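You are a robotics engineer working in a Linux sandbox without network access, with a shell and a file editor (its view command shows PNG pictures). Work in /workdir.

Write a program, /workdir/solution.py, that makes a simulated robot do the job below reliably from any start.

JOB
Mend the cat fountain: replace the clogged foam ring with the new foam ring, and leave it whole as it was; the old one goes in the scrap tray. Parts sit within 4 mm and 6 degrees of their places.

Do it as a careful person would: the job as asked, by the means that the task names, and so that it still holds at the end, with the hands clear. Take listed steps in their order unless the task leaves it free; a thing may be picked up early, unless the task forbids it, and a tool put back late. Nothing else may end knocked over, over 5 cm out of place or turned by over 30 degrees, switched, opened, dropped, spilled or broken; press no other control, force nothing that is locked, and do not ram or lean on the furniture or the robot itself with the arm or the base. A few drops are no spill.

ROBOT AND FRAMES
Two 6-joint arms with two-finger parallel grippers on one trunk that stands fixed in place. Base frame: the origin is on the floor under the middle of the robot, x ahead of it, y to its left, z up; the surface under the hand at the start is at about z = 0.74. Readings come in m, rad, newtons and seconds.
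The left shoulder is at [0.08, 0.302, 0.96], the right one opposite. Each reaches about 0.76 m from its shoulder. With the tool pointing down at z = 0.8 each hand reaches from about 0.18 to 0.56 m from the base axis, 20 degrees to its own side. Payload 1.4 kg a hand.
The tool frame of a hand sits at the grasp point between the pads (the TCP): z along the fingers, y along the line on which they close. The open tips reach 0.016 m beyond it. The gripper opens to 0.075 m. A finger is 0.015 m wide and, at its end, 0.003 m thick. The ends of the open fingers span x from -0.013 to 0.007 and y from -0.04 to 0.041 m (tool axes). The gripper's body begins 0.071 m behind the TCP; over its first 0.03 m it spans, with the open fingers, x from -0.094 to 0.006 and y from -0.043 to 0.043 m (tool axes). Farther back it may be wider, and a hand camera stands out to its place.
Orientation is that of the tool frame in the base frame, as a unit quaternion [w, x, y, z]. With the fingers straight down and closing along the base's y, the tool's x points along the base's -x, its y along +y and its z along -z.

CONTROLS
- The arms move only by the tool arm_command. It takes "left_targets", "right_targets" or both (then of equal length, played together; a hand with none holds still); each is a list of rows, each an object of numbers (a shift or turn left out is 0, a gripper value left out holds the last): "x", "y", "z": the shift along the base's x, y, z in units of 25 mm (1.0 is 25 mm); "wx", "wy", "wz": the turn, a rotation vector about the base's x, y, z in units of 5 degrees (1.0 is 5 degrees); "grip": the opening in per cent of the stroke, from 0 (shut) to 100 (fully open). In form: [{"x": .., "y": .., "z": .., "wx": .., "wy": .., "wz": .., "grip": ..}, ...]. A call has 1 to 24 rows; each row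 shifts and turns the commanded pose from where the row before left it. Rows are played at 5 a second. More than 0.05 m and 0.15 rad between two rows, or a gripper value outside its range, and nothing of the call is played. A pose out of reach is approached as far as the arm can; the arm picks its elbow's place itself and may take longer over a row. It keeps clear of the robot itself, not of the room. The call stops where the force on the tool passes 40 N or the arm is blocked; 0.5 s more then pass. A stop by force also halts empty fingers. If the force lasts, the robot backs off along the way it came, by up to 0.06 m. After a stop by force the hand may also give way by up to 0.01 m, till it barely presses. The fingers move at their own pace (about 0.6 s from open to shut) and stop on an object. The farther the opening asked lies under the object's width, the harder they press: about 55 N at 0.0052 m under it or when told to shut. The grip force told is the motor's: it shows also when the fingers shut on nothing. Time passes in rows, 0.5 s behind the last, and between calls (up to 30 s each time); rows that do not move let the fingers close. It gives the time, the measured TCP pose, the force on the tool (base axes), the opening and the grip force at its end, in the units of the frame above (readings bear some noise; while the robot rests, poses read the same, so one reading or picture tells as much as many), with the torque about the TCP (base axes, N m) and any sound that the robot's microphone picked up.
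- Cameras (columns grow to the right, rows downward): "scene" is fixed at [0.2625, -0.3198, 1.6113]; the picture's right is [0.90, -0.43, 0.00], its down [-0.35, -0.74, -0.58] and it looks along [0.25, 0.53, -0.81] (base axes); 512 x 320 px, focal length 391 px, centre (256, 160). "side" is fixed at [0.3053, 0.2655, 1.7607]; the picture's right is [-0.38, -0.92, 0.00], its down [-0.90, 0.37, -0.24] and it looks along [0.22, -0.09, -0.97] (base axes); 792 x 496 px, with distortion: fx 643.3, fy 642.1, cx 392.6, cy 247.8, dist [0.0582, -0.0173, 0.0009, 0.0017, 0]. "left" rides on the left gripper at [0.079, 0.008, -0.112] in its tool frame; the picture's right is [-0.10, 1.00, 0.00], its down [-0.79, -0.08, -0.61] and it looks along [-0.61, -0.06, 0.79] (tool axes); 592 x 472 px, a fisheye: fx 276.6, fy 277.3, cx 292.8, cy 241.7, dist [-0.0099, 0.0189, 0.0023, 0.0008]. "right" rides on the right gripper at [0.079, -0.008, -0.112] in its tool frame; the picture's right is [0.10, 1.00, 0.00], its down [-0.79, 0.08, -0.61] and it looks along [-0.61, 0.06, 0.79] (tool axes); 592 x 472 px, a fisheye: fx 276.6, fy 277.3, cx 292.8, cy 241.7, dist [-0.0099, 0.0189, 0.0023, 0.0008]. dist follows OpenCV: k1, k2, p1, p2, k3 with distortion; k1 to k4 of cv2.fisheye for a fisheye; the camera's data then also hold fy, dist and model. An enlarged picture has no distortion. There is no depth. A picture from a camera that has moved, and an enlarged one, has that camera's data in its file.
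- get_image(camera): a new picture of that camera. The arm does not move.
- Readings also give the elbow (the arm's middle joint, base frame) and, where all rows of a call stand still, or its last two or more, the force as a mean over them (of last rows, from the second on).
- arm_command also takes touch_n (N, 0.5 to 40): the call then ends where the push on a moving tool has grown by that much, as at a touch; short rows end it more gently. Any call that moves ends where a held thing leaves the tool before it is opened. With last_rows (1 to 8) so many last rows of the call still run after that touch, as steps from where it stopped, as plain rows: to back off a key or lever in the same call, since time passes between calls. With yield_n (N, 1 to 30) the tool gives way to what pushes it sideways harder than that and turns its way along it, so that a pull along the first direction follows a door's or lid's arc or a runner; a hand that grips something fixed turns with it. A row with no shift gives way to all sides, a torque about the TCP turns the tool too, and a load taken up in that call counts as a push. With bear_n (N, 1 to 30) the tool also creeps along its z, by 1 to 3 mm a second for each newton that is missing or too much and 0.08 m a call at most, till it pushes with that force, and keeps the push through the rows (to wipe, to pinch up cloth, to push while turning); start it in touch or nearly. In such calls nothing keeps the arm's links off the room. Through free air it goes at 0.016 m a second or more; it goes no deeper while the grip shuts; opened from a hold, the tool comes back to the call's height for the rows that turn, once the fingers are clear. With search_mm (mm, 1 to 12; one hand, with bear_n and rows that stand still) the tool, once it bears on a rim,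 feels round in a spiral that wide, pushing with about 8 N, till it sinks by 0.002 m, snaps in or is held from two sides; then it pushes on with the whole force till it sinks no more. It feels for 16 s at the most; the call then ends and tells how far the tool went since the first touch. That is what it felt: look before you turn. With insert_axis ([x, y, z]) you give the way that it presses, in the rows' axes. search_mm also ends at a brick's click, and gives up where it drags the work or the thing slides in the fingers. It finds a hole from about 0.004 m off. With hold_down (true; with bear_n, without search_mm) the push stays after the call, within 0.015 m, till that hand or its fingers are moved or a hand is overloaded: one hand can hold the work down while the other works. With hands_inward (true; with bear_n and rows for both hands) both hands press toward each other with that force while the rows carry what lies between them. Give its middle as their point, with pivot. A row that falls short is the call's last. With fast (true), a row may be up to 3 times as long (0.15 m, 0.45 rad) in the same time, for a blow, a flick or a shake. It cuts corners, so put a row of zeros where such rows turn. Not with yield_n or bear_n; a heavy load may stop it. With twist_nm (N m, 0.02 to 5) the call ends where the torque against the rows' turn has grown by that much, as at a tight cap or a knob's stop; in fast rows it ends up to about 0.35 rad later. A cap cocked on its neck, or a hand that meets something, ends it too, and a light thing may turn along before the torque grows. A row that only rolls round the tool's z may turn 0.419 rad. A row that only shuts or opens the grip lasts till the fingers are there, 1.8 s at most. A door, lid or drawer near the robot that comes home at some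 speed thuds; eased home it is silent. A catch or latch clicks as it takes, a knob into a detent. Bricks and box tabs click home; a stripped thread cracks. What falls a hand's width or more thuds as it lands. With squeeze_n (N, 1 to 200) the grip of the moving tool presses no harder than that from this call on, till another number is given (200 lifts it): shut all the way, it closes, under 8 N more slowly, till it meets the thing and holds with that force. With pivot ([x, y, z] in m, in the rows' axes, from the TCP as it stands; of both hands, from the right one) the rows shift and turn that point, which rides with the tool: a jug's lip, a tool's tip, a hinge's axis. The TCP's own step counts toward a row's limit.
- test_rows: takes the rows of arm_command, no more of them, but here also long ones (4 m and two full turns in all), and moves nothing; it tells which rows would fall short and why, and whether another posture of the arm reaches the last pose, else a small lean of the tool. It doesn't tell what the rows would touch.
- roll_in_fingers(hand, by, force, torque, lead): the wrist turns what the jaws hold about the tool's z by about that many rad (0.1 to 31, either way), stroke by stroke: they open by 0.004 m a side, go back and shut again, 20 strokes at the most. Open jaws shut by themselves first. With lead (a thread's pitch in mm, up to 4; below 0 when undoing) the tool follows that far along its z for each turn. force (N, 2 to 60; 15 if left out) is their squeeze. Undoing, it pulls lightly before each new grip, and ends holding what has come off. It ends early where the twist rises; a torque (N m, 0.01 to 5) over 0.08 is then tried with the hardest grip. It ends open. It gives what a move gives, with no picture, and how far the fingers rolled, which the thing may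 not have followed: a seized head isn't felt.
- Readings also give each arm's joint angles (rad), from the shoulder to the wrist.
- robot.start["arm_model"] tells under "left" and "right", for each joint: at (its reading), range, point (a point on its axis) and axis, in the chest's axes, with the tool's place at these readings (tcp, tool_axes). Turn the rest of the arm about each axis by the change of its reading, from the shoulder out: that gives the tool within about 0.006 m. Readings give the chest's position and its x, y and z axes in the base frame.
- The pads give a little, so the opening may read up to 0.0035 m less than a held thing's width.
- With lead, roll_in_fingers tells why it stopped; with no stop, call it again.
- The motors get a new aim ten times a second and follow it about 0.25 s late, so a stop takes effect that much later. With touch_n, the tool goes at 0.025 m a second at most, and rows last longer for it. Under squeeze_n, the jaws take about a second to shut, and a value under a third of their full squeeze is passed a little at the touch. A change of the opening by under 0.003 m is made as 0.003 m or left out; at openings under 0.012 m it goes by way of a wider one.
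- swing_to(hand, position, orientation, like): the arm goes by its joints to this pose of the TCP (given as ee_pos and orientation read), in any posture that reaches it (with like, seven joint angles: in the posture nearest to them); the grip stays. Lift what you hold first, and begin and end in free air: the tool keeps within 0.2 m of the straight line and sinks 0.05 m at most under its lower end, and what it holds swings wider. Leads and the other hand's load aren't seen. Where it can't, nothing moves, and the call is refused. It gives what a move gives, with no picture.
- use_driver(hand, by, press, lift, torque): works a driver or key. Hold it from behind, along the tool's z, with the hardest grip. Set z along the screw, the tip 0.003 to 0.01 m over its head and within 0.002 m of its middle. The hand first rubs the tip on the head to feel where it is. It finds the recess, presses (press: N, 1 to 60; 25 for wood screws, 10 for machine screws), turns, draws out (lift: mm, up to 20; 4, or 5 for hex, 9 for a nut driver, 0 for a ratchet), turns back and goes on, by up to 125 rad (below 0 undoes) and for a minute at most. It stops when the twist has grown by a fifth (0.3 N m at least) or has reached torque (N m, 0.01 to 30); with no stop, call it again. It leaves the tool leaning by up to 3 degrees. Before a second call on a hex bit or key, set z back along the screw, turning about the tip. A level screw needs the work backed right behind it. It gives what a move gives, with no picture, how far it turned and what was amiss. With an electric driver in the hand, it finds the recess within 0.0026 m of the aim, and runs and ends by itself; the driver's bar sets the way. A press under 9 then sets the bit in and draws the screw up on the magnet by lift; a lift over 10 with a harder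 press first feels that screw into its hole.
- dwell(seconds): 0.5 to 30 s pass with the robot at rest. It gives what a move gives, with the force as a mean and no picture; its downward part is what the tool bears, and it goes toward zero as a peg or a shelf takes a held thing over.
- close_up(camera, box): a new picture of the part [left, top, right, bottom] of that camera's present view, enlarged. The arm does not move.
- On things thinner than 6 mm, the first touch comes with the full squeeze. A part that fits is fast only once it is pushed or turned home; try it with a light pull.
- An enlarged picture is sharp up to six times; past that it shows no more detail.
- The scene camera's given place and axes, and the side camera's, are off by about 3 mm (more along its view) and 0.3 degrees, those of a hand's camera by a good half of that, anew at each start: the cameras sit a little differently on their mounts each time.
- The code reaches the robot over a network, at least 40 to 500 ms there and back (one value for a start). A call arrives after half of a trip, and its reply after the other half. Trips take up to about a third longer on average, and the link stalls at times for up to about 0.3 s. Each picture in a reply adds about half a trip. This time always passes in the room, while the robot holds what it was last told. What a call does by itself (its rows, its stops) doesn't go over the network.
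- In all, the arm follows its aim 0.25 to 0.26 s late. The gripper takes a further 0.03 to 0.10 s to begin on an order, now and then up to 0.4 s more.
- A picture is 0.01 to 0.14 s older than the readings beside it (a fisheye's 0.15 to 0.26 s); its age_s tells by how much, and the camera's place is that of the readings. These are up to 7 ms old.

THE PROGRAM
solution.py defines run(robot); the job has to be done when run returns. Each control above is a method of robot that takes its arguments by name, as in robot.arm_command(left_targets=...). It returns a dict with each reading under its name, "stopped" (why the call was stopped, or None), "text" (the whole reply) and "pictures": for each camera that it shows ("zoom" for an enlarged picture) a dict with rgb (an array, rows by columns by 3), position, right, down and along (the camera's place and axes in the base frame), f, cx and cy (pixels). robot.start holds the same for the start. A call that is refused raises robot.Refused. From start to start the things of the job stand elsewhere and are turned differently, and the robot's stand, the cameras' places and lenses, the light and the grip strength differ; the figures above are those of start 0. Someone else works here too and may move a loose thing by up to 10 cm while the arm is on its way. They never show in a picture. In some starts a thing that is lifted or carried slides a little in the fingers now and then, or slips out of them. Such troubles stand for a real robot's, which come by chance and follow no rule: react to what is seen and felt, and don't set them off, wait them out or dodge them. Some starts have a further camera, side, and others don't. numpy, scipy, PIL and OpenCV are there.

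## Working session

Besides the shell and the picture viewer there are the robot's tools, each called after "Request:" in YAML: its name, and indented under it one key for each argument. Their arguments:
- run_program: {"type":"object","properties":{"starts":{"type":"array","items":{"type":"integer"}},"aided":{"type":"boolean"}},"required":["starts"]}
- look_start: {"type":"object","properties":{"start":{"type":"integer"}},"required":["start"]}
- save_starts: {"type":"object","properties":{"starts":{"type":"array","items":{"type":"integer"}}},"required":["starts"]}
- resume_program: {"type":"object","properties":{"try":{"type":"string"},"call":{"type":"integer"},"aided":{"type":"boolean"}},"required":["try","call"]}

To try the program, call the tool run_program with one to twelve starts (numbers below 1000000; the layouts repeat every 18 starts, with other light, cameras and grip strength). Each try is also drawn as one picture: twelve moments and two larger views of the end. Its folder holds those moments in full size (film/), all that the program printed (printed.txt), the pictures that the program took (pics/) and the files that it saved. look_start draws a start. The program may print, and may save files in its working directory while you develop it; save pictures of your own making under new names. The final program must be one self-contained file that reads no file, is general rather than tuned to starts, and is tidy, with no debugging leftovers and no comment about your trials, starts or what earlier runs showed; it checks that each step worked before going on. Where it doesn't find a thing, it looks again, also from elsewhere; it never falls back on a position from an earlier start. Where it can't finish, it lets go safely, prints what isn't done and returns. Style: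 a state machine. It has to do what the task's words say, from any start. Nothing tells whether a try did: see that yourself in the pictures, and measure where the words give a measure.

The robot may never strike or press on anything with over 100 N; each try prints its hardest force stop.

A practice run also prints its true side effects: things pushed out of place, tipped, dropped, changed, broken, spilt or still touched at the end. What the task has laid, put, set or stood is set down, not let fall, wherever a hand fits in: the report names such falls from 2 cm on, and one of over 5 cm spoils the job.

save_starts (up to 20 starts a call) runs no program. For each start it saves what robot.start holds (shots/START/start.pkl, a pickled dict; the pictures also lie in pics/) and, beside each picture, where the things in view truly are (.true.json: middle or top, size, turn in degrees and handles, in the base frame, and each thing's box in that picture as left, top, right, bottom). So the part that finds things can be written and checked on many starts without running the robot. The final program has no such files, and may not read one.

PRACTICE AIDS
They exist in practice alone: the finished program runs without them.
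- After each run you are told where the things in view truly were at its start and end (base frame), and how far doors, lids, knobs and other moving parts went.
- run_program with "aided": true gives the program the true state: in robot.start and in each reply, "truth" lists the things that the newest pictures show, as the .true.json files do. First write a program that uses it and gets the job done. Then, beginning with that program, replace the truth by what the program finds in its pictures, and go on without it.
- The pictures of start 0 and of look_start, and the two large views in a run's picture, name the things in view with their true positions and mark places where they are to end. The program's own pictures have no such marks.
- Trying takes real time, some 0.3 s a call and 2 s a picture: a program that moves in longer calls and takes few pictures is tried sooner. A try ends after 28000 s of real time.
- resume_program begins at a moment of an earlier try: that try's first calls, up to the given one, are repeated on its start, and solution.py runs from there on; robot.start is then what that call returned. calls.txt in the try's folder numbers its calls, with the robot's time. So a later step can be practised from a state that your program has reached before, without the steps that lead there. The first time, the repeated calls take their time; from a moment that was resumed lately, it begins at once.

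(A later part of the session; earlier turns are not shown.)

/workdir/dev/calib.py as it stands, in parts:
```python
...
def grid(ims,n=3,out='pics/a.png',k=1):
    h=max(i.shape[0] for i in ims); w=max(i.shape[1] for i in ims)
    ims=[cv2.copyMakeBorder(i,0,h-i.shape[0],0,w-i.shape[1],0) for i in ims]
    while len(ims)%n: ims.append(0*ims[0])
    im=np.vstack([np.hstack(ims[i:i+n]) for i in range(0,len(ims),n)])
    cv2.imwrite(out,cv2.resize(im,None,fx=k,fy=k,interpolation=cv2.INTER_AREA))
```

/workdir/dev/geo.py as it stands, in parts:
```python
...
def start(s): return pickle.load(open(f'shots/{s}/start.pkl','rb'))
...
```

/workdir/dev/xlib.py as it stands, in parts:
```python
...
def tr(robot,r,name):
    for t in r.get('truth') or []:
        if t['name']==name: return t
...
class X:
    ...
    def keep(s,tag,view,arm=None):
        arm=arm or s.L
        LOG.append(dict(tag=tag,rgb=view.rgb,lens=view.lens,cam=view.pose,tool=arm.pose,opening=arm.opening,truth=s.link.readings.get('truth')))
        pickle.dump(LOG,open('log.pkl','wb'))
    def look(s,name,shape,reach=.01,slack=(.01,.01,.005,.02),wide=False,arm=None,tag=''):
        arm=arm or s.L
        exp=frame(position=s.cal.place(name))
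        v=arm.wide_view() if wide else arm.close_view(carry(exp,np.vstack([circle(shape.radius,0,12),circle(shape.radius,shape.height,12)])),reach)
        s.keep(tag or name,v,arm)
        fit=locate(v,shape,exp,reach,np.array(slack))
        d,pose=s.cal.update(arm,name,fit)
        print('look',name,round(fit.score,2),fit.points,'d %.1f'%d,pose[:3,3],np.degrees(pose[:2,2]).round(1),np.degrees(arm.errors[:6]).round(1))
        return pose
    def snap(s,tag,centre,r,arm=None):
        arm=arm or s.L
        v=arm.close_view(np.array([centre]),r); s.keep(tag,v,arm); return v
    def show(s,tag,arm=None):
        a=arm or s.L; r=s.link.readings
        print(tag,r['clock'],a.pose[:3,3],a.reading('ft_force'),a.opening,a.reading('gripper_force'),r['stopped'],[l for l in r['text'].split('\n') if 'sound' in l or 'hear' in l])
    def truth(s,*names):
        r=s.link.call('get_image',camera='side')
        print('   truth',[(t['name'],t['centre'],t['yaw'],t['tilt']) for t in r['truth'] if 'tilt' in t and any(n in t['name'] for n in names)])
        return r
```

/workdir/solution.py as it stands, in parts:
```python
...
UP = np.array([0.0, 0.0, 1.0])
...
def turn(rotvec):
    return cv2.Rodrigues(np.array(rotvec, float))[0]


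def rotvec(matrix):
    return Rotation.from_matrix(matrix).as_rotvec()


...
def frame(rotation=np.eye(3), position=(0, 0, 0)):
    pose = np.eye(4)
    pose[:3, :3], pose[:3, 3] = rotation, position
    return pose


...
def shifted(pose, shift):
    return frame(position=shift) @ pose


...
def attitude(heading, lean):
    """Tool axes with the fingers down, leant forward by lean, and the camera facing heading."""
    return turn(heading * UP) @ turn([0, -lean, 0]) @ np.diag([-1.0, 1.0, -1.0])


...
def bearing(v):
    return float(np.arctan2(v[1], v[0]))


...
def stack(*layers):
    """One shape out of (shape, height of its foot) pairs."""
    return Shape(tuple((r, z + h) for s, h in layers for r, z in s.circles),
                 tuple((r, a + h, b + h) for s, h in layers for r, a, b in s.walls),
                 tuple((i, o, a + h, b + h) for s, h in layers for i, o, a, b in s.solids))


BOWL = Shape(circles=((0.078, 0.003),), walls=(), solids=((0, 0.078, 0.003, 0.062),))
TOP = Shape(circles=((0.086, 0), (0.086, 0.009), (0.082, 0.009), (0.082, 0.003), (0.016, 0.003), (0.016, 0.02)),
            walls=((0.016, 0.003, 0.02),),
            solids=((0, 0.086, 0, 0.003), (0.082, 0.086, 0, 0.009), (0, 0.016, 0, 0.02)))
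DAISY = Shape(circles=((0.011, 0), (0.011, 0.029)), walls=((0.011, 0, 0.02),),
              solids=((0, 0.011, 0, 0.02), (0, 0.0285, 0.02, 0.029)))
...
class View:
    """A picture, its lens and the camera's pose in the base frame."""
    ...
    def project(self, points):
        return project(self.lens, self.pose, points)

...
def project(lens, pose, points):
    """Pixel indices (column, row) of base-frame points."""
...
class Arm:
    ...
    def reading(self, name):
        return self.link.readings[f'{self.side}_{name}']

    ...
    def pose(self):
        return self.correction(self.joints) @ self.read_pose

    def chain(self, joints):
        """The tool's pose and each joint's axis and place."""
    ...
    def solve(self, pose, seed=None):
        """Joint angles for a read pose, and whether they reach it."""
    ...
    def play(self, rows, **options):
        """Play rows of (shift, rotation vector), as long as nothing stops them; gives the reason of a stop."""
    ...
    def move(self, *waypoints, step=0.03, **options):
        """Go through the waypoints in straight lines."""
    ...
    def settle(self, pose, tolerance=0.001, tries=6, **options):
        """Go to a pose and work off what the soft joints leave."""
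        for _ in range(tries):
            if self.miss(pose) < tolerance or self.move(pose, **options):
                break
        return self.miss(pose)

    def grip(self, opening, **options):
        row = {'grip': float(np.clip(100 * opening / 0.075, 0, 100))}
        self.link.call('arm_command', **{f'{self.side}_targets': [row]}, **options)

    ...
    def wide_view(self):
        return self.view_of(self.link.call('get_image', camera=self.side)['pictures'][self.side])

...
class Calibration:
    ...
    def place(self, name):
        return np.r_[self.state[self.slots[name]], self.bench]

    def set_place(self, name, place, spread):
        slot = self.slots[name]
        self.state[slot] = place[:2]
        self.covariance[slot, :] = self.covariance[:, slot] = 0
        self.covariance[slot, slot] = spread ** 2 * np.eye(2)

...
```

View /workdir/runs/006_start4/film.png

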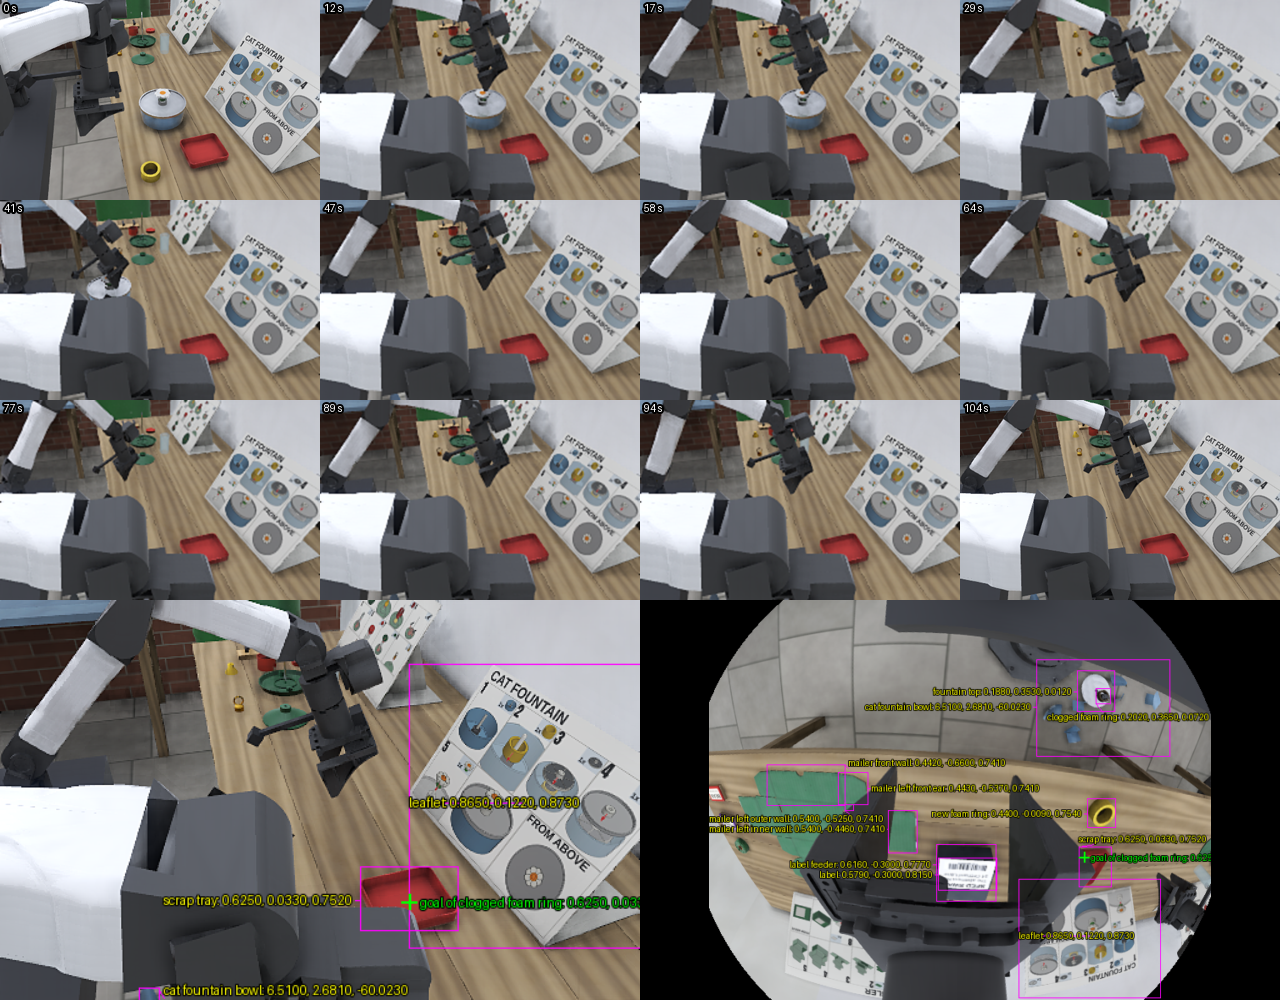

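```bash
cd /workdir
cat > dev/e3.py <<'EOF'
K=np.array([80,80,80,10,10,10.])
def run(robot):
    x=X(robot); L=x.L; Rr=x.R; cal=x.cal
    cmd={a.side:a.read_pose for a in (L,Rr)}; DATA=[]
    call=x.link.call
    def logged(name,**k):
        r=call(name,**k)
        if name=='arm_command':
            for a in (L,Rr):
                for row in k.get(a.side+'_targets',[]):
                    c=cmd[a.side]; cmd[a.side]=frame(turn(np.radians([5*row.get(n,0) for n in('wx','wy','wz')]))@c[:3,:3],c[:3,3]+[.025*row.get(n,0) for n in 'xyz'])
                if a.side+'_targets' in k:
                    q,ok=a.solve(cmd[a.side]); T,ax,pt=a.chain(a.joints)
                    tau=np.cross(ax,T[:3,3]-pt)@a.reading('ft_force')+ax@a.reading('moment')
                    DATA.append((a.side,q-a.joints,tau,ok,r['stopped']))
            pickle.dump(DATA,open('data.pkl','wb'))
        return r
    x.link.call=logged
    def load(a,q0,F0,F1,n=1):
        T,ax,pt=a.chain(q0); J=np.cross(ax,T[:3,3]-pt); rows=[]
        P=[a.chain(q0+J@(F0+(F1-F0)*i/n)/K)[0] for i in range(n+1)]
        return a.play([(b[:3,3]-c[:3,3],rotvec(b[:3,:3]@c[:3,:3].T)) for c,b in zip(P[:-1],P[1:])])
    F=np.array(tr(robot,robot.start,'cat fountain bowl')['centre'])
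    cal.set_place('f',F,.005)
    WHOLE=stack((BOWL,0),(TOP,.062),(DAISY,.082))
    h=bearing(F-L.shoulder); R=attitude(h,np.radians(15)); fw=np.array([np.cos(h),np.sin(h),0])
    x.look('f',WHOLE,.04,(.03,.03,.012,.08),wide=True)
    hr=bearing(F-Rr.shoulder); fr=np.array([np.cos(hr),np.sin(hr),0])
    RR=attitude(hr,np.radians(45))@turn([0,0,np.pi/2]); print('right x axis',RR[:,0])
    Rr.move(frame(RR,cal.place('f')-.14*fr+.17*UP)); Rr.grip(0)
    x.look('f',WHOLE,.04,(.03,.03,.012,.08),arm=Rr,wide=True)
    Rr.settle(frame(RR,cal.place('f')-.07*fr+.12*UP),.002); x.look('f',WHOLE,arm=Rr)
    tip=cal.place('f')-.045*fr+.065*UP; tcp=tip-.016*RR[:,2]
    Rr.settle(frame(RR,tcp+.015*UP),.002); x.look('f',WHOLE,arm=Rr)
    Rr.move(frame(RR,tcp)); x.show('right on',Rr); q0=Rr.joints
    for i in range(6):
        s=load(Rr,q0,-3*i*UP,-3*(i+1)*UP,3); x.show('press %d'%(3*i+3),Rr)
        if s: break
    for back,up in ((.03,.17),(0,.14)):
        L.settle(frame(R,cal.place('f')-back*fw+up*UP),.002); P=x.look('f',WHOLE)
    F=P[:3,3]
    print(L.settle(frame(R,F+.112*UP)))
    L.grip(0,squeeze_n=40); x.show('shut'); x.show('right',Rr)
    x.truth('daisy','bowl','top'); q0=L.joints; z0=L.pose[2,3]
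    x.link.call('close_up',camera='scene',box=[int(v) for v in np.r_[project(robot.start['pictures']['scene'],View(robot.start['pictures']['scene']).pose,F+.13*UP)[0]-45,project(robot.start['pictures']['scene'],View(robot.start['pictures']['scene']).pose,F+.13*UP)[0]+45]])
    for i in range(18):
        s=load(L,q0,1.5*i*UP,1.5*(i+1)*UP,2); x.show('pull %.1f'%(1.5*i+1.5))
        if s or L.pose[2,3]>z0+.015: break
    x.show('right',Rr)
    x.truth('daisy','bowl','top')
    x.snap('daisy held',L.pose[:3,3]-.02*UP,.07)
EOF
cat src/[a-d]_*.py dev/xlib.py dev/e3.py > solution.py
```

```text
(no output)
```

Request:
run_program:
  starts: [13]
  aided: true

```text
start 13: the program ran to its end; ended at 59 s after 52 calls; force stops 0; side effects: cf lid is still touched; cf spout is still touched; picture: runs/007_start13/film.png
truly, at the start (base frame, m): cat fountain bowl middle [0.432, 0.09, 0.789], turned -92.0 degrees; new foam ring middle [0.543, -0.111, 0.754], turned -109.0 degrees; fountain top middle [0.432, 0.09, 0.812], turned -92.0 degrees; daisy spout middle [0.432, 0.09, 0.839], turned -92.0 degrees; scrap top [0.696, -0.025, 0.744], turned -45.0 degrees; leaflet middle [0.621, 0.356, 0.873], turned -59.0 degrees
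truly, at the end (base frame, m): cat fountain bowl middle [0.446, 0.089, 0.802], turned -94.0 degrees; new foam ring middle [0.543, -0.111, 0.754], turned -109.0 degrees; fountain top middle [0.445, 0.089, 0.824], turned -94.0 degrees; daisy spout middle [0.443, 0.088, 0.851], turned -94.0 degrees; scrap top [0.696, -0.025, 0.744], turned -45.0 degrees; scrap tray middle [0.696, -0.025, 0.752], turned -45.0 degrees; leaflet middle [0.621, 0.356, 0.873], turned -59.0 degrees
e []
press 6 19.4 [0.3952 0.0481 0.8144] [-1.6, -2.0, 7.3] 0.0 35.8 None []
press 9 20.8 [0.3952 0.0473 0.8136] [0.2, 0.6, 8.6] 0.0 35.8 None []
press 12 22.4 [0.3944 0.0465 0.8117] [-1.0, -1.0, 10.9] 0.0 35.7 None []
press 15 23.8 [0.3926 0.0471 0.8113] [-1.8, -3.0, 14.7] 0.0 36.0 None []
press 18 25.7 [0.3981 0.0543 0.8215] [-0.3, 0.0, 0.6] 0.0 36.2 stopped in row 3 (right hand): the arm was blocked (hand on something outside); the commanded pose is now the measured one []
look f 0.66 554 d 2.8 [0.4292 0.0919 0.7373] [-0.5  0.1] [-0.8  1.  -0.7  2.6  0.7 -1.1]
look f 0.64 426 d 1.5 [0.4275 0.0925 0.7373] [-0.3  0.1] [-0.9  1.1 -0.8  2.9  0.6 -1.3]
0.0002767073895384541
shut 37.3 [0.4269 0.0928 0.8468] [2.4, 1.1, 2.7] 0.0528 37.8 None []
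right 37.3 [0.3898 0.0518 0.8152] [-0.4, 0.0, 0.2] 0.0 36.5 None []
   truth [('cat fountain bowl', [0.432, 0.09, 0.789], -92.0, 0), ('fountain top', [0.432, 0.09, 0.812], -92.0, 0), ('daisy spout', [0.432, 0.09, 0.839], -92.0, 0)]
pull 1.5 39.4 [0.4271 0.0926 0.8473] [3.0, -0.4, 1.3] 0.0528 37.8 None []
pull 3.0 40.5 [0.427  0.0927 0.8476] [-0.7, 2.1, -1.7] 0.0528 38.0 None []
pull 4.5 41.7 [0.4271 0.0926 0.8478] [0.5, 1.5, -2.1] 0.0528 37.6 None []
pull 6.0 42.9 [0.4274 0.0924 0.8482] [1.9, 0.3, -2.4] 0.0528 37.1 None []
pull 7.5 44.1 [0.4278 0.0924 0.8485] [2.6, 0.5, -3.6] 0.0528 37.1 None []
pull 9.0 45.3 [0.428  0.0922 0.8489] [3.4, 0.7, -5.2] 0.0528 37.5 None []
pull 10.5 46.5 [0.4281 0.0918 0.8492] [3.4, 0.1, -5.5] 0.0528 36.6 None []
pull 12.0 47.7 [0.4282 0.0917 0.8494] [1.5, 1.6, -8.0] 0.0528 36.9 None []
pull 13.5 48.9 [0.4287 0.0916 0.8502] [0.5, 0.6, -8.7] 0.0528 36.7 None []
pull 15.0 50.1 [0.4285 0.0911 0.8512] [3.9, -0.6, -9.9] 0.0526 37.2 None []
pull 16.5 51.3 [0.429  0.0905 0.8514] [2.7, -1.0, -10.3] 0.0526 36.8 None []
pull 18.0 52.5 [0.4313 0.0897 0.8529] [-0.2, 1.4, -12.8] 0.0526 37.0 None []
pull 19.5 53.6 [0.433  0.0896 0.8535] [-3.8, 2.9, -14.6] 0.0526 36.4 None []
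pull 21.0 54.8 [0.4338 0.0889 0.8557] [-0.5, 0.3, -14.7] 0.0526 36.9 None []
pull 22.5 56.0 [0.4363 0.0889 0.8583] [1.3, 0.2, -13.6] 0.0526 36.6 None []
pull 24.0 57.2 [0.4378 0.0891 0.8609] [2.1, -1.7, -13.9] 0.0526 36.4 None []
pull 25.5 58.4 [0.4396 0.0904 0.8635] [-2.3, 2.4, -15.3] 0.0526 36.8 None []
right 58.4 [0.399  0.055  0.8233] [-0.1, -1.7, 1.7] 0.0 36.0 None []
   truth [('cat fountain bowl', [0.446, 0.09, 0.801], -94.0, 4), ('fountain top', [0.445, 0.089, 0.824], -94.0, 4), ('daisy spout', [0.443, 0.088, 0.851], -93.0, 4)]
```

```bash
cd /workdir; cut -c1-200 runs/007_start13/printed.txt | sed -n 1,11p; python3 -c "
import pickle,numpy as np
np.set_printoptions(precision=2,suppress=True,linewidth=170)
D=pickle.load(open('runs/007_start13/data.pkl','rb'))
for d in D:
    if d[0]=='right' and d[4]: break
    if d[0]=='right': print(d[0],d[1]*10,d[2],d[3])
S=[d for d in D if d[0]=='left']
for d in S[-18::2]: print(d[0],d[1]*10,d[2],d[3])
X=np.array([d[1] for d in S]);Y=np.array([d[2] for d in S])
print([np.polyfit(X[:,j],Y[:,j],1) for j in range(6)])
"; ls runs/007_start13/pics | tail -12; python3 -c "
import sys; sys.path.insert(0,'dev')
from calib import grid
import cv2,glob
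fs=sorted(glob.glob('runs/007_start13/pics/*.png'))
grid([cv2.imread(f) for f in fs[-4:]],2)"
```

```text
fingers 0.88 [-0.0015 -0.0004  0.0018]
fingers 0.89 [ 0.0016  0.0002 -0.0014]
look f 0.69 225 d 1.3 [0.4308 0.0896 0.7393] [-0.7  0.3] [-0.1  0.5  0.1  1.7  0.4  1.4]
right x axis [-0.7235  0.6904 -0.    ]
look f 0.66 301 d 1.4 [0.4304 0.0906 0.7395] [ 0.1 -0.1] [ 0.1 -0.3 -0.1 -0.6  0.6 -4.9]
look f 0.6 491 d 2.3 [0.435  0.0893 0.7394] [ 0.1 -0.1] [ 0.8 -0.2 -0.1 -1.   2.1 -3.8]
look f 0.6 441 d 0.8 [0.435  0.0893 0.7389] [ 0.1 -0. ] [ 1.  -0.2  0.  -1.1  2.4 -3.5]
right on 16.6 [0.3951 0.05   0.8181] [-3.0, -3.3, 1.4] 0.0 36.2 None []
press 3 18.0 [0.3951 0.049  0.8155] [-1.0, -0.2, 4.1] 0.0 35.9 None []
press 6 19.4 [0.3952 0.0481 0.8144] [-1.6, -2.0, 7.3] 0.0 35.8 None []
press 9 20.8 [0.3952 0.0473 0.8136] [0.2, 0.6, 8.6] 0.0 35.8 None []
right [ 0.03  0.09  0.07 -0.06  0.08  0.07] [-0.12 -0.78 -0.83 -0.34 -0.02  0.07] True
right [-0.01  0.09  0.07 -0.06  0.02  0.  ] [-0.12 -0.35 -0.25 -0.09 -0.02 -0.  ] True
right [ 0.03  0.22 -0.26  0.02  0.02  0.02] [-0.22 -0.64  0.07  0.08 -0.04 -0.02] True
right [-0.01  0.15 -0.2   0.07 -0.01 -0.  ] [ 0.42 -0.22  0.72  0.34 -0.27 -0.08] True
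right [-0.01  0.05 -0.11  0.13 -0.    0.01] [-0.04 -0.3   0.05  0.03 -0.03 -0.  ] True
right [-0.03 -0.01 -0.04  0.17  0.01  0.01] [ 0.06 -0.22 -0.25 -0.13 -0.02  0.01] True
right [ 0.   -0.06 -0.06  0.19  0.05  0.01] [ 0.12  0.09 -0.52 -0.25  0.02  0.05] True
right [-0.01 -0.12 -0.06  0.13  0.02 -0.02] [-0.11  0.53 -0.04 -0.06  0.15 -0.02] True
right [-0.04  0.05 -0.12 -0.01 -0.05 -0.11] [ 0.48 -0.1   0.99  0.51 -0.29 -0.06] True
right [-0.02  0.03 -0.16  0.1  -0.04 -0.06] [ 0.36  0.06  0.91  0.48 -0.23 -0.02] True
right [-0.04  0.11 -0.09 -0.06 -0.05 -0.02] [-0.12  0.03  1.21  0.57 -0.1  -0.06] True
right [-0.03  0.21  0.03  0.42  0.08 -0.12] [ 0.3  -1.72 -0.94 -0.47 -0.32  0.08] True
right [-0.02  0.37  0.16  0.88  0.22 -0.18] [-0.14 -3.03 -1.45 -0.79 -0.33  0.13] True
right [ 0.    0.52  0.28  1.34  0.39 -0.24] [ 0.09 -4.01 -2.92 -1.46 -0.4   0.29] True
right [ 0.    0.67  0.38  1.78  0.53 -0.31] [-0.13 -4.94 -3.09 -1.66 -0.46  0.35] True
right [-0.05  0.84  0.52  2.21  0.65 -0.4 ] [-0.31 -6.39 -3.58 -1.92 -0.68  0.26] True
left [ 0.06  0.07  0.04 -0.01 -0.01  0.06] [-0.95 -1.14 -1.1  -0.33  0.21 -0.03] True
left [ 0.06 -0.09 -0.04 -0.13 -0.02  0.05] [-0.67  0.8   0.94  0.39  0.2  -0.  ] True
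left [ 0.06 -0.23 -0.12 -0.23 -0.02  0.05] [-0.57  0.97  0.3  -0.14 -0.06  0.08] True
left [ 0.06 -0.37 -0.22 -0.33 -0.03  0.05] [-0.98  1.98  0.68 -0.33  0.23 -0.08] True
left [ 0.06 -0.53 -0.3  -0.44 -0.03  0.05] [-0.89  3.35  2.13  0.28  0.12 -0.05] True
left [ 0.05 -0.66 -0.4  -0.52 -0.03  0.06] [-0.58  3.76  1.57 -0.47  0.13 -0.08] True
left [ 0.05 -0.79 -0.44 -0.57 -0.06  0.06] [-0.46  5.36  3.79  0.67  0.24 -0.09] True
left [ 0.01 -0.91 -0.48 -0.63 -0.16  0.08] [ 0.09  6.15  4.27  0.71  0.02 -0.11] True
left [ 0.03 -0.99 -0.55 -0.71 -0.26  0.16] [ 0.27  5.62  3.14  0.01  0.03 -0.12] True
[array([-91.16,   0.13]), array([-63.94,  -0.15]), array([-73.79,  -0.08]), array([-10.95,  -0.23]), array([-4.41,  0.08]), array([-6.14, -0.01])]
029_zoom.json
029_zoom.png
034_zoom.json
034_zoom.png
038_side.json
038_side.png
039_zoom.json
039_zoom.png
061_side.json
061_side.png
062_zoom.json
062_zoom.png
```

View /workdir/pics/a.png

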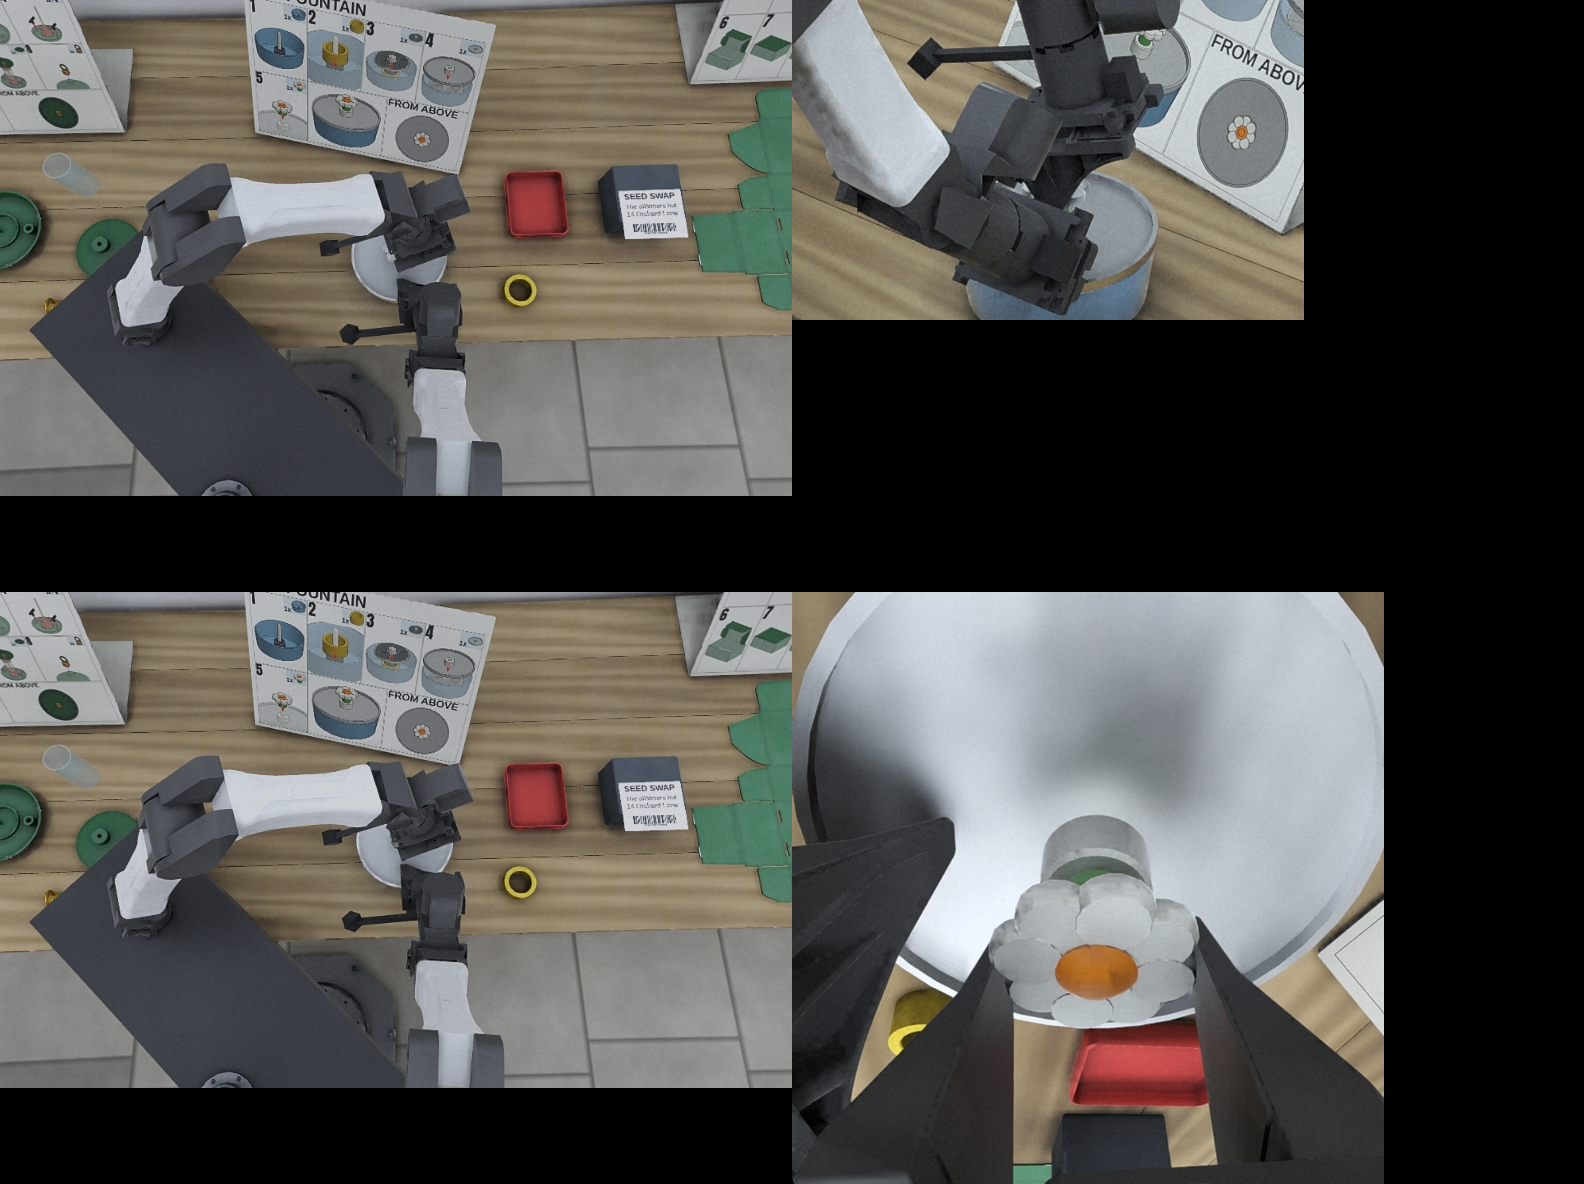

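```bash
cd /workdir
cat > dev/e4.py <<'EOF'
def run(robot):
    x=X(robot); L=x.L; Rr=x.R; cal=x.cal
    F=np.array(tr(robot,robot.start,'cat fountain bowl')['centre'])
    cal.set_place('f',F,.005)
    WHOLE=stack((BOWL,0),(TOP,.062),(DAISY,.082))
    h=bearing(F-L.shoulder); R=attitude(h,np.radians(20)); fw=np.array([np.cos(h),np.sin(h),0])
    x.look('f',WHOLE,.04,(.03,.03,.012,.08),wide=True)
    Rr.move(frame(attitude(0,.5),[.26,-.30,1.0]))
    L.settle(frame(R,cal.place('f')-.03*fw+.17*UP),.002); P=x.look('f',WHOLE)
    phi=np.radians(24)
    RS=attitude(h,np.pi/2-phi)@turn([0,0,np.pi/2]); print(RS[:,0])
    L.move(frame(RS,cal.place('f')-.08*fw+.15*UP)); L.grip(0); x.show('shut')
    x.look('f',WHOLE,.015)
    L.settle(frame(RS,cal.place('f')-.075*fw+.105*UP),.002); P=x.look('f',WHOLE); x.snap('side',P[:3,3]+.09*UP,.04)
    tip=P[:3,3]-.0245*fw+.082*UP
    print(L.settle(frame(RS,tip-.03*RS[:,2]))); P=x.look('f',WHOLE)
    tip=P[:3,3]-.0245*fw+.082*UP
    print(L.settle(frame(RS,tip-.016*RS[:,2]))); P=x.look('f',WHOLE); x.snap('side',P[:3,3]+.09*UP,.04); x.show('in')
    for o in (.02,.026,.029,.032,.035,.038,.041):
        L.grip(o); x.show('open %.3f'%o)
        if o>.028: x.snap('pry',P[:3,3]+.09*UP,.04)
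    x.truth('daisy','bowl','top')
    L.grip(.01); x.snap('pry',P[:3,3]+.09*UP,.04)
    x.truth('daisy','bowl','top')
    L.move(shifted(L.pose,-.06*RS[:,2]))
EOF
cat src/[a-d]_*.py dev/xlib.py dev/e4.py > solution.py
cat > dev/show.py <<'EOF'
import sys,pickle; sys.path.insert(0,'dev')
from calib import grid
L=pickle.load(open(sys.argv[1]+'/log.pkl','rb'))
ims=[l['rgb'][:,:,::-1] for l in L if l['tag'] in sys.argv[2].split(',')]
if len(sys.argv)>5: ims=[ims[int(i)] for i in sys.argv[5].split(',')]
grid(ims,int(sys.argv[3]),k=float(sys.argv[4]))
EOF
```

```text
(no output)
```

Request:
run_program:
  starts: [4]
  aided: true

```text
start 4: the program ran to its end; ended at 40 s after 41 calls; force stops 0; side effects: none; picture: runs/008_start4/film.png
truly, at the start (base frame, m): cat fountain bowl middle [0.544, 0.243, 0.789], turned -103.0 degrees; new foam ring middle [0.44, -0.009, 0.754], turned 20.0 degrees; fountain top middle [0.544, 0.243, 0.812], turned -103.0 degrees; daisy spout middle [0.544, 0.243, 0.839], turned -103.0 degrees; scrap top [0.625, 0.033, 0.744], turned 92.0 degrees; scrap tray middle [0.625, 0.033, 0.752], turned 92.0 degrees
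truly, at the end (base frame, m): cat fountain bowl middle [0.544, 0.243, 0.789], turned -103.0 degrees; new foam ring middle [0.44, -0.009, 0.754], turned 20.0 degrees; fountain top middle [0.544, 0.243, 0.812], turned -103.0 degrees; daisy spout middle [0.544, 0.243, 0.84], turned -109.0 degrees; scrap top [0.625, 0.033, 0.744], turned 92.0 degrees; scrap tray middle [0.625, 0.033, 0.752], turned 92.0 degrees; label middle [0.579, -0.3, 0.815], turned -90.0 degrees; mailer left front ear middle [0.443, -0.537, 0.741], turned to -0.0 degrees (shut 90.0, open 0.0); mailer left inner wall middle [0.54, -0.446, 0.741], turned to 0.0 degrees (shut 90.0, open 0.0); mailer left wall top middle [0.54, -0.485, 0.741], turned to -0.0 degrees (shut 90.0, open 0.0); label feeder middle [0.616, -0.3, 0.777], turned -90.0 degrees; leaflet middle [0.865, 0.122, 0.873], turned -83.0 degrees; mailer left outer wall middle [0.54, -0.525, 0.741], turned to 0.0 degrees (shut 90.0, open 0.0)
truly, parts that move: mailer left front ear turns from 90 (shut) to 0 (open) degrees: -0 at the start, -0 to -0 on the way, -0 at the end; mailer left inner wall turns from 90 (shut) to 0 (open) degrees: 0 at the start, 0 to 0 on the way, 0 at the end; mailer left wall top turns from 90 (shut) to 0 (open) degrees: -0 at the start, -0 to -0 on the way, -0 at the end; mailer left outer wall turns from 90 (shut) to 0 (open) degrees: 0 at the start, 0 to 0 on the way, 0 at the end
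fingers 0.86 [0.0005 0.0011 0.    ]
fingers 0.88 [-0.0022  0.002  -0.002 ]
look f 0.6 168 d 0.8 [0.5441 0.2418 0.7394] [0.2 0.1] [-0.2 -0.1 -0.1 -0.3  1.   2. ]
look f 0.64 537 d 1.7 [0.5487 0.2438 0.739 ] [0.1 0.1] [ 0.2 -0.3 -0.2 -0.5  1.2  3.3]
[ 0.117   0.9931 -0.    ]
shut 13.2 [0.4745 0.2539 0.89  ] [0.4, -0.5, 0.2] 0.0 44.1 None []
look f 0.61 453 d 1.2 [0.5482 0.2436 0.7396] [0.1 0.1] [ 0.2 -0.1  0.1 -0.6  1.2  3.2]
look f 0.59 490 d 2.3 [0.5466 0.2416 0.7395] [0.2 0.1] [ 0.1 -0.3  0.2 -0.7  1.1  3. ]
0.0006976859833665235
look f 0.6 420 d 1.3 [0.5467 0.242  0.7397] [0.2 0.1] [ 0.1 -0.3  0.2 -0.7  1.   2.9]
0.001197821359069072
look f 0.59 387 d 0.6 [0.5475 0.2433 0.7401] [0.1 0.1] [ 0.1 -0.3  0.2 -0.7  1.   2.9]
in 25.9 [0.5079 0.2474 0.8274] [1.3, -0.5, -0.6] 0.0 43.7 None []
open 0.020 28.1 [0.5079 0.2474 0.8275] [0.5, -0.6, -1.7] 0.02 0.0 None []
open 0.026 29.0 [0.5079 0.2476 0.8276] [0.9, -1.5, -2.1] 0.026 0.0 None []
open 0.029 30.4 [0.5075 0.2475 0.827 ] [1.7, -0.5, -2.4] 0.0282 0.1 None []
open 0.032 32.1 [0.5085 0.2467 0.8307] [1.3, -0.7, -2.1] 0.0322 0.0 None ['heard: pop']
open 0.035 33.4 [0.508  0.2472 0.83  ] [0.6, -0.4, -1.1] 0.0352 0.0 None []
open 0.038 35.1 [0.508  0.2474 0.8311] [-0.2, -0.7, 0.8] 0.0382 0.0 None []
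open 0.041 36.4 [0.5079 0.2471 0.831 ] [0.2, 0.1, 0.0] 0.0383 0.1 None []
   truth [('cat fountain bowl', [0.544, 0.243, 0.789], -103.0, 0), ('fountain top', [0.544, 0.243, 0.812], -103.0, 0), ('daisy spout', [0.545, 0.242, 0.844], -108.0, 8)]
   truth [('cat fountain bowl', [0.544, 0.243, 0.789], -103.0, 0), ('fountain top', [0.544, 0.243, 0.812], -103.0, 0), ('daisy spout', [0.544, 0.243, 0.84], -109.0, 0)]
```

```bash
cd /workdir; python3 dev/show.py runs/008_start4 side,pry 3 0.85 0,1,2,3,6,7
```

```text
(no output)
```

View /workdir/pics/a.png

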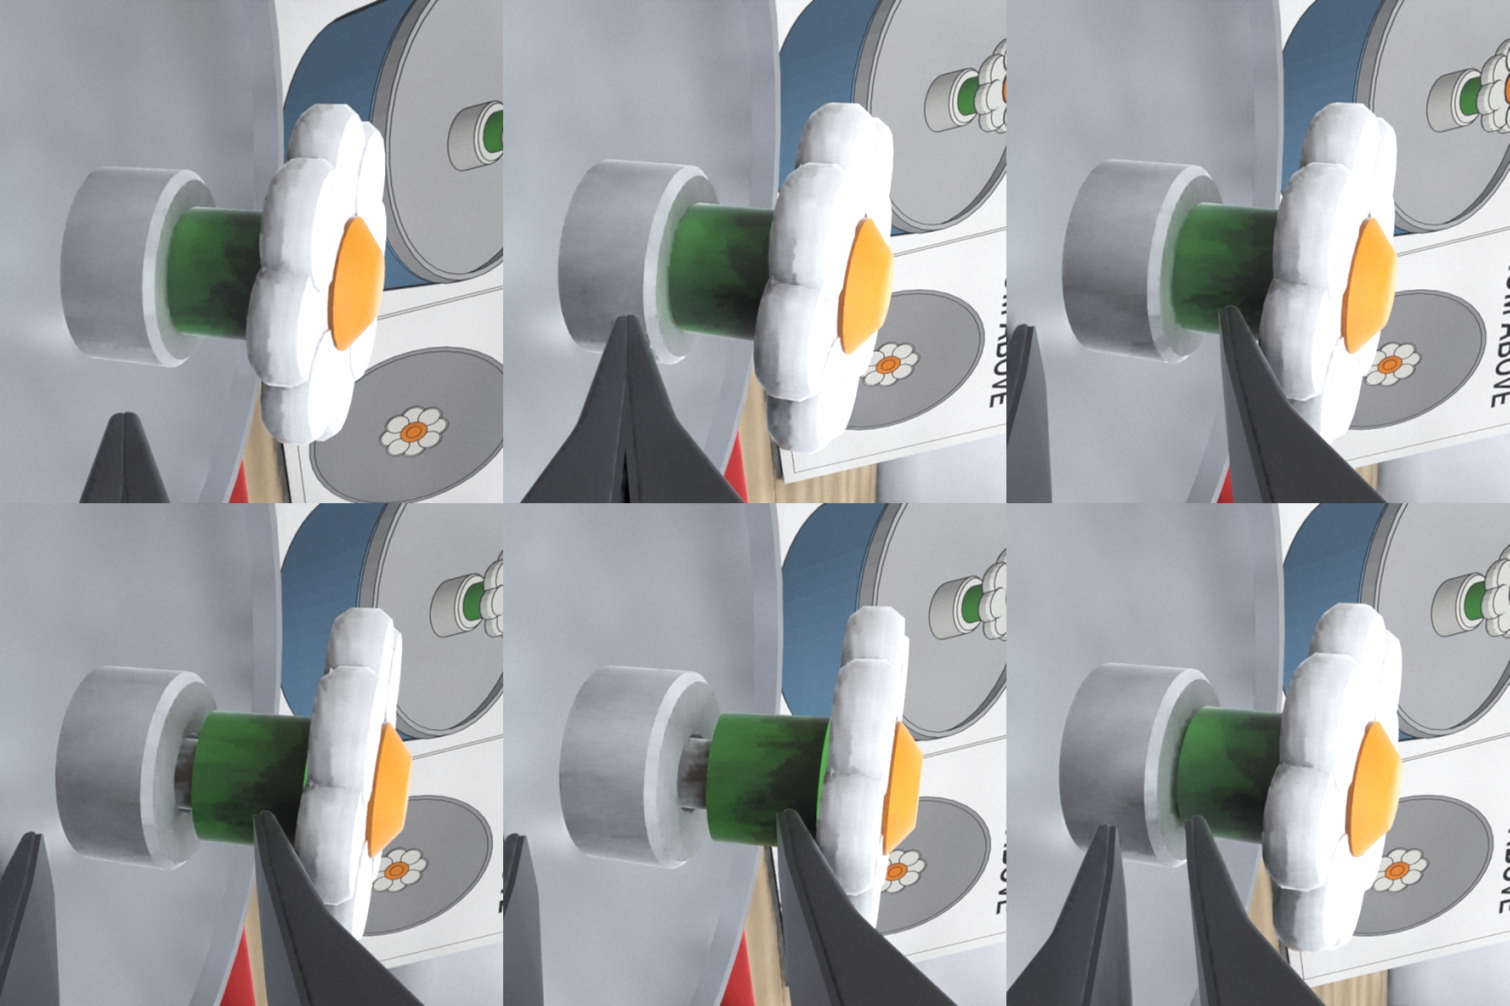

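```bash
cd /workdir
cat > dev/e5.py <<'EOF'
def run(robot):
    x=X(robot); L=x.L; Rr=x.R; cal=x.cal
    F=np.array(tr(robot,robot.start,'cat fountain bowl')['centre'])
    cal.set_place('f',F,.005)
    WHOLE=stack((BOWL,0),(TOP,.062),(DAISY,.082))
    h=bearing(F-L.shoulder); R=attitude(h,np.radians(20)); fw=np.array([np.cos(h),np.sin(h),0])
    x.look('f',WHOLE,.04,(.03,.03,.012,.08),wide=True)
    Rr.move(frame(attitude(0,.5),[.22,-.36,1.0]))
    L.settle(frame(R,cal.place('f')-.03*fw+.17*UP),.002); P=x.look('f',WHOLE)
    RS=attitude(h,np.pi/2-np.radians(24))@turn([0,0,np.pi/2])
    L.move(frame(RS,cal.place('f')-.08*fw+.15*UP)); L.grip(0)
    L.settle(frame(RS,cal.place('f')-.075*fw+.105*UP),.002); P=x.look('f',WHOLE)
    tip=P[:3,3]-.0245*fw+.082*UP
    L.settle(frame(RS,tip-.016*RS[:,2]))
    for o in (.02,.026,.030,.034):
        L.grip(o); x.show('open %.3f'%o)
    L.grip(.0); L.move(shifted(L.pose,-.06*RS[:,2]))
    L.move(frame(R,P[:3,3]+.15*UP)); L.grip(.075); P=x.look('f',WHOLE); F=P[:3,3]
    L.settle(frame(R,F+.114*UP))
    L.grip(0,squeeze_n=15); x.show('shut')
    x.snap('daisy held',L.pose[:3,3],.05)
    L.move(shifted(L.pose,.045*UP),step=.008); x.show('up')
    x.snap('daisy held',L.pose[:3,3]-.03*UP,.06)
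    r=x.truth('daisy','bowl','top'); assert tr(robot,r,'cat fountain bowl')['centre'][2]<.791
    park=np.array([.585,.39,cal.bench])
    R2=attitude(bearing(park-L.shoulder),np.radians(20))
    L.move(frame(R2,park+.16*UP)); L.settle(frame(R2,park+.045*UP))
    for i in range(5):
        L.play([(-.004*UP,0*UP)]); x.show('down')
    L.grip(.075); x.show('open'); x.snap('daisy parked',L.pose[:3,3]-.01*UP,.05)
    L.move(shifted(L.pose,.03*UP)); x.snap('daisy parked',park+.02*UP,.05)
    x.truth('daisy','bowl','top')
    L.move(frame(R2,park+.16*UP),frame(R,F+.15*UP))
    TWO=stack((BOWL,0),(TOP,.062))
    x.look('f',TWO); x.snap('hub',F+.08*UP,.035)
    L.settle(frame(R,F+.115*UP)); P=x.look('f',TWO); F=P[:3,3]; x.snap('hub',F+.08*UP,.035)
    print(L.settle(frame(R,F+.085*UP))); x.show('at hub')
    L.grip(0,squeeze_n=50); x.show('shut'); x.snap('top held',F+.07*UP,.11)
    for i in range(6):
        L.play([(.004*UP,0*UP)]); x.show('up')
    L.move(shifted(L.pose,.045*UP),step=.008); x.show('up')
    x.keep('top held',L.wide_view()); x.snap('top held',L.pose[:3,3]-.04*UP,.13)
    r=x.truth('daisy','bowl','top','filter'); assert tr(robot,r,'cat fountain bowl')['centre'][2]<.791
    park=np.array([.48,.50,cal.bench])
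    R2=attitude(bearing(park-L.shoulder),np.radians(20))
    L.move(frame(R2,park+.17*UP)); L.settle(frame(R2,park+.035*UP))
    for i in range(6):
        L.play([(-.004*UP,0*UP)]); x.show('down')
    L.grip(.075); L.move(shifted(L.pose,.05*UP)); x.snap('top parked',park,.1)
    L.move(frame(R2,park+.16*UP),frame(R,F+.16*UP))
    for dh,lean,back,up in ((0,20,0,.16),(0,20,.05,.15),(.4,30,.03,.14),(-.4,15,.0,.14),(0,20,0,.125)):
        L.settle(frame(attitude(h+dh,np.radians(lean)),F-back*fw+up*UP),.002); x.snap('filter',F+.04*UP,.1)
    x.snap('filter',F+.07*UP,.04)
    r=x.truth('daisy','bowl','top','filter'); print([t for t in r['truth'] if 'filter' in t['name'] or 'clog' in t['name']])
EOF
sed -i "s/        print('look',name/        if fit.score<.45 or d>3 or tag: print('look',name/" dev/xlib.py
cat src/[a-d]_*.py dev/xlib.py dev/e5.py > solution.py
```

```text
(no output)
```

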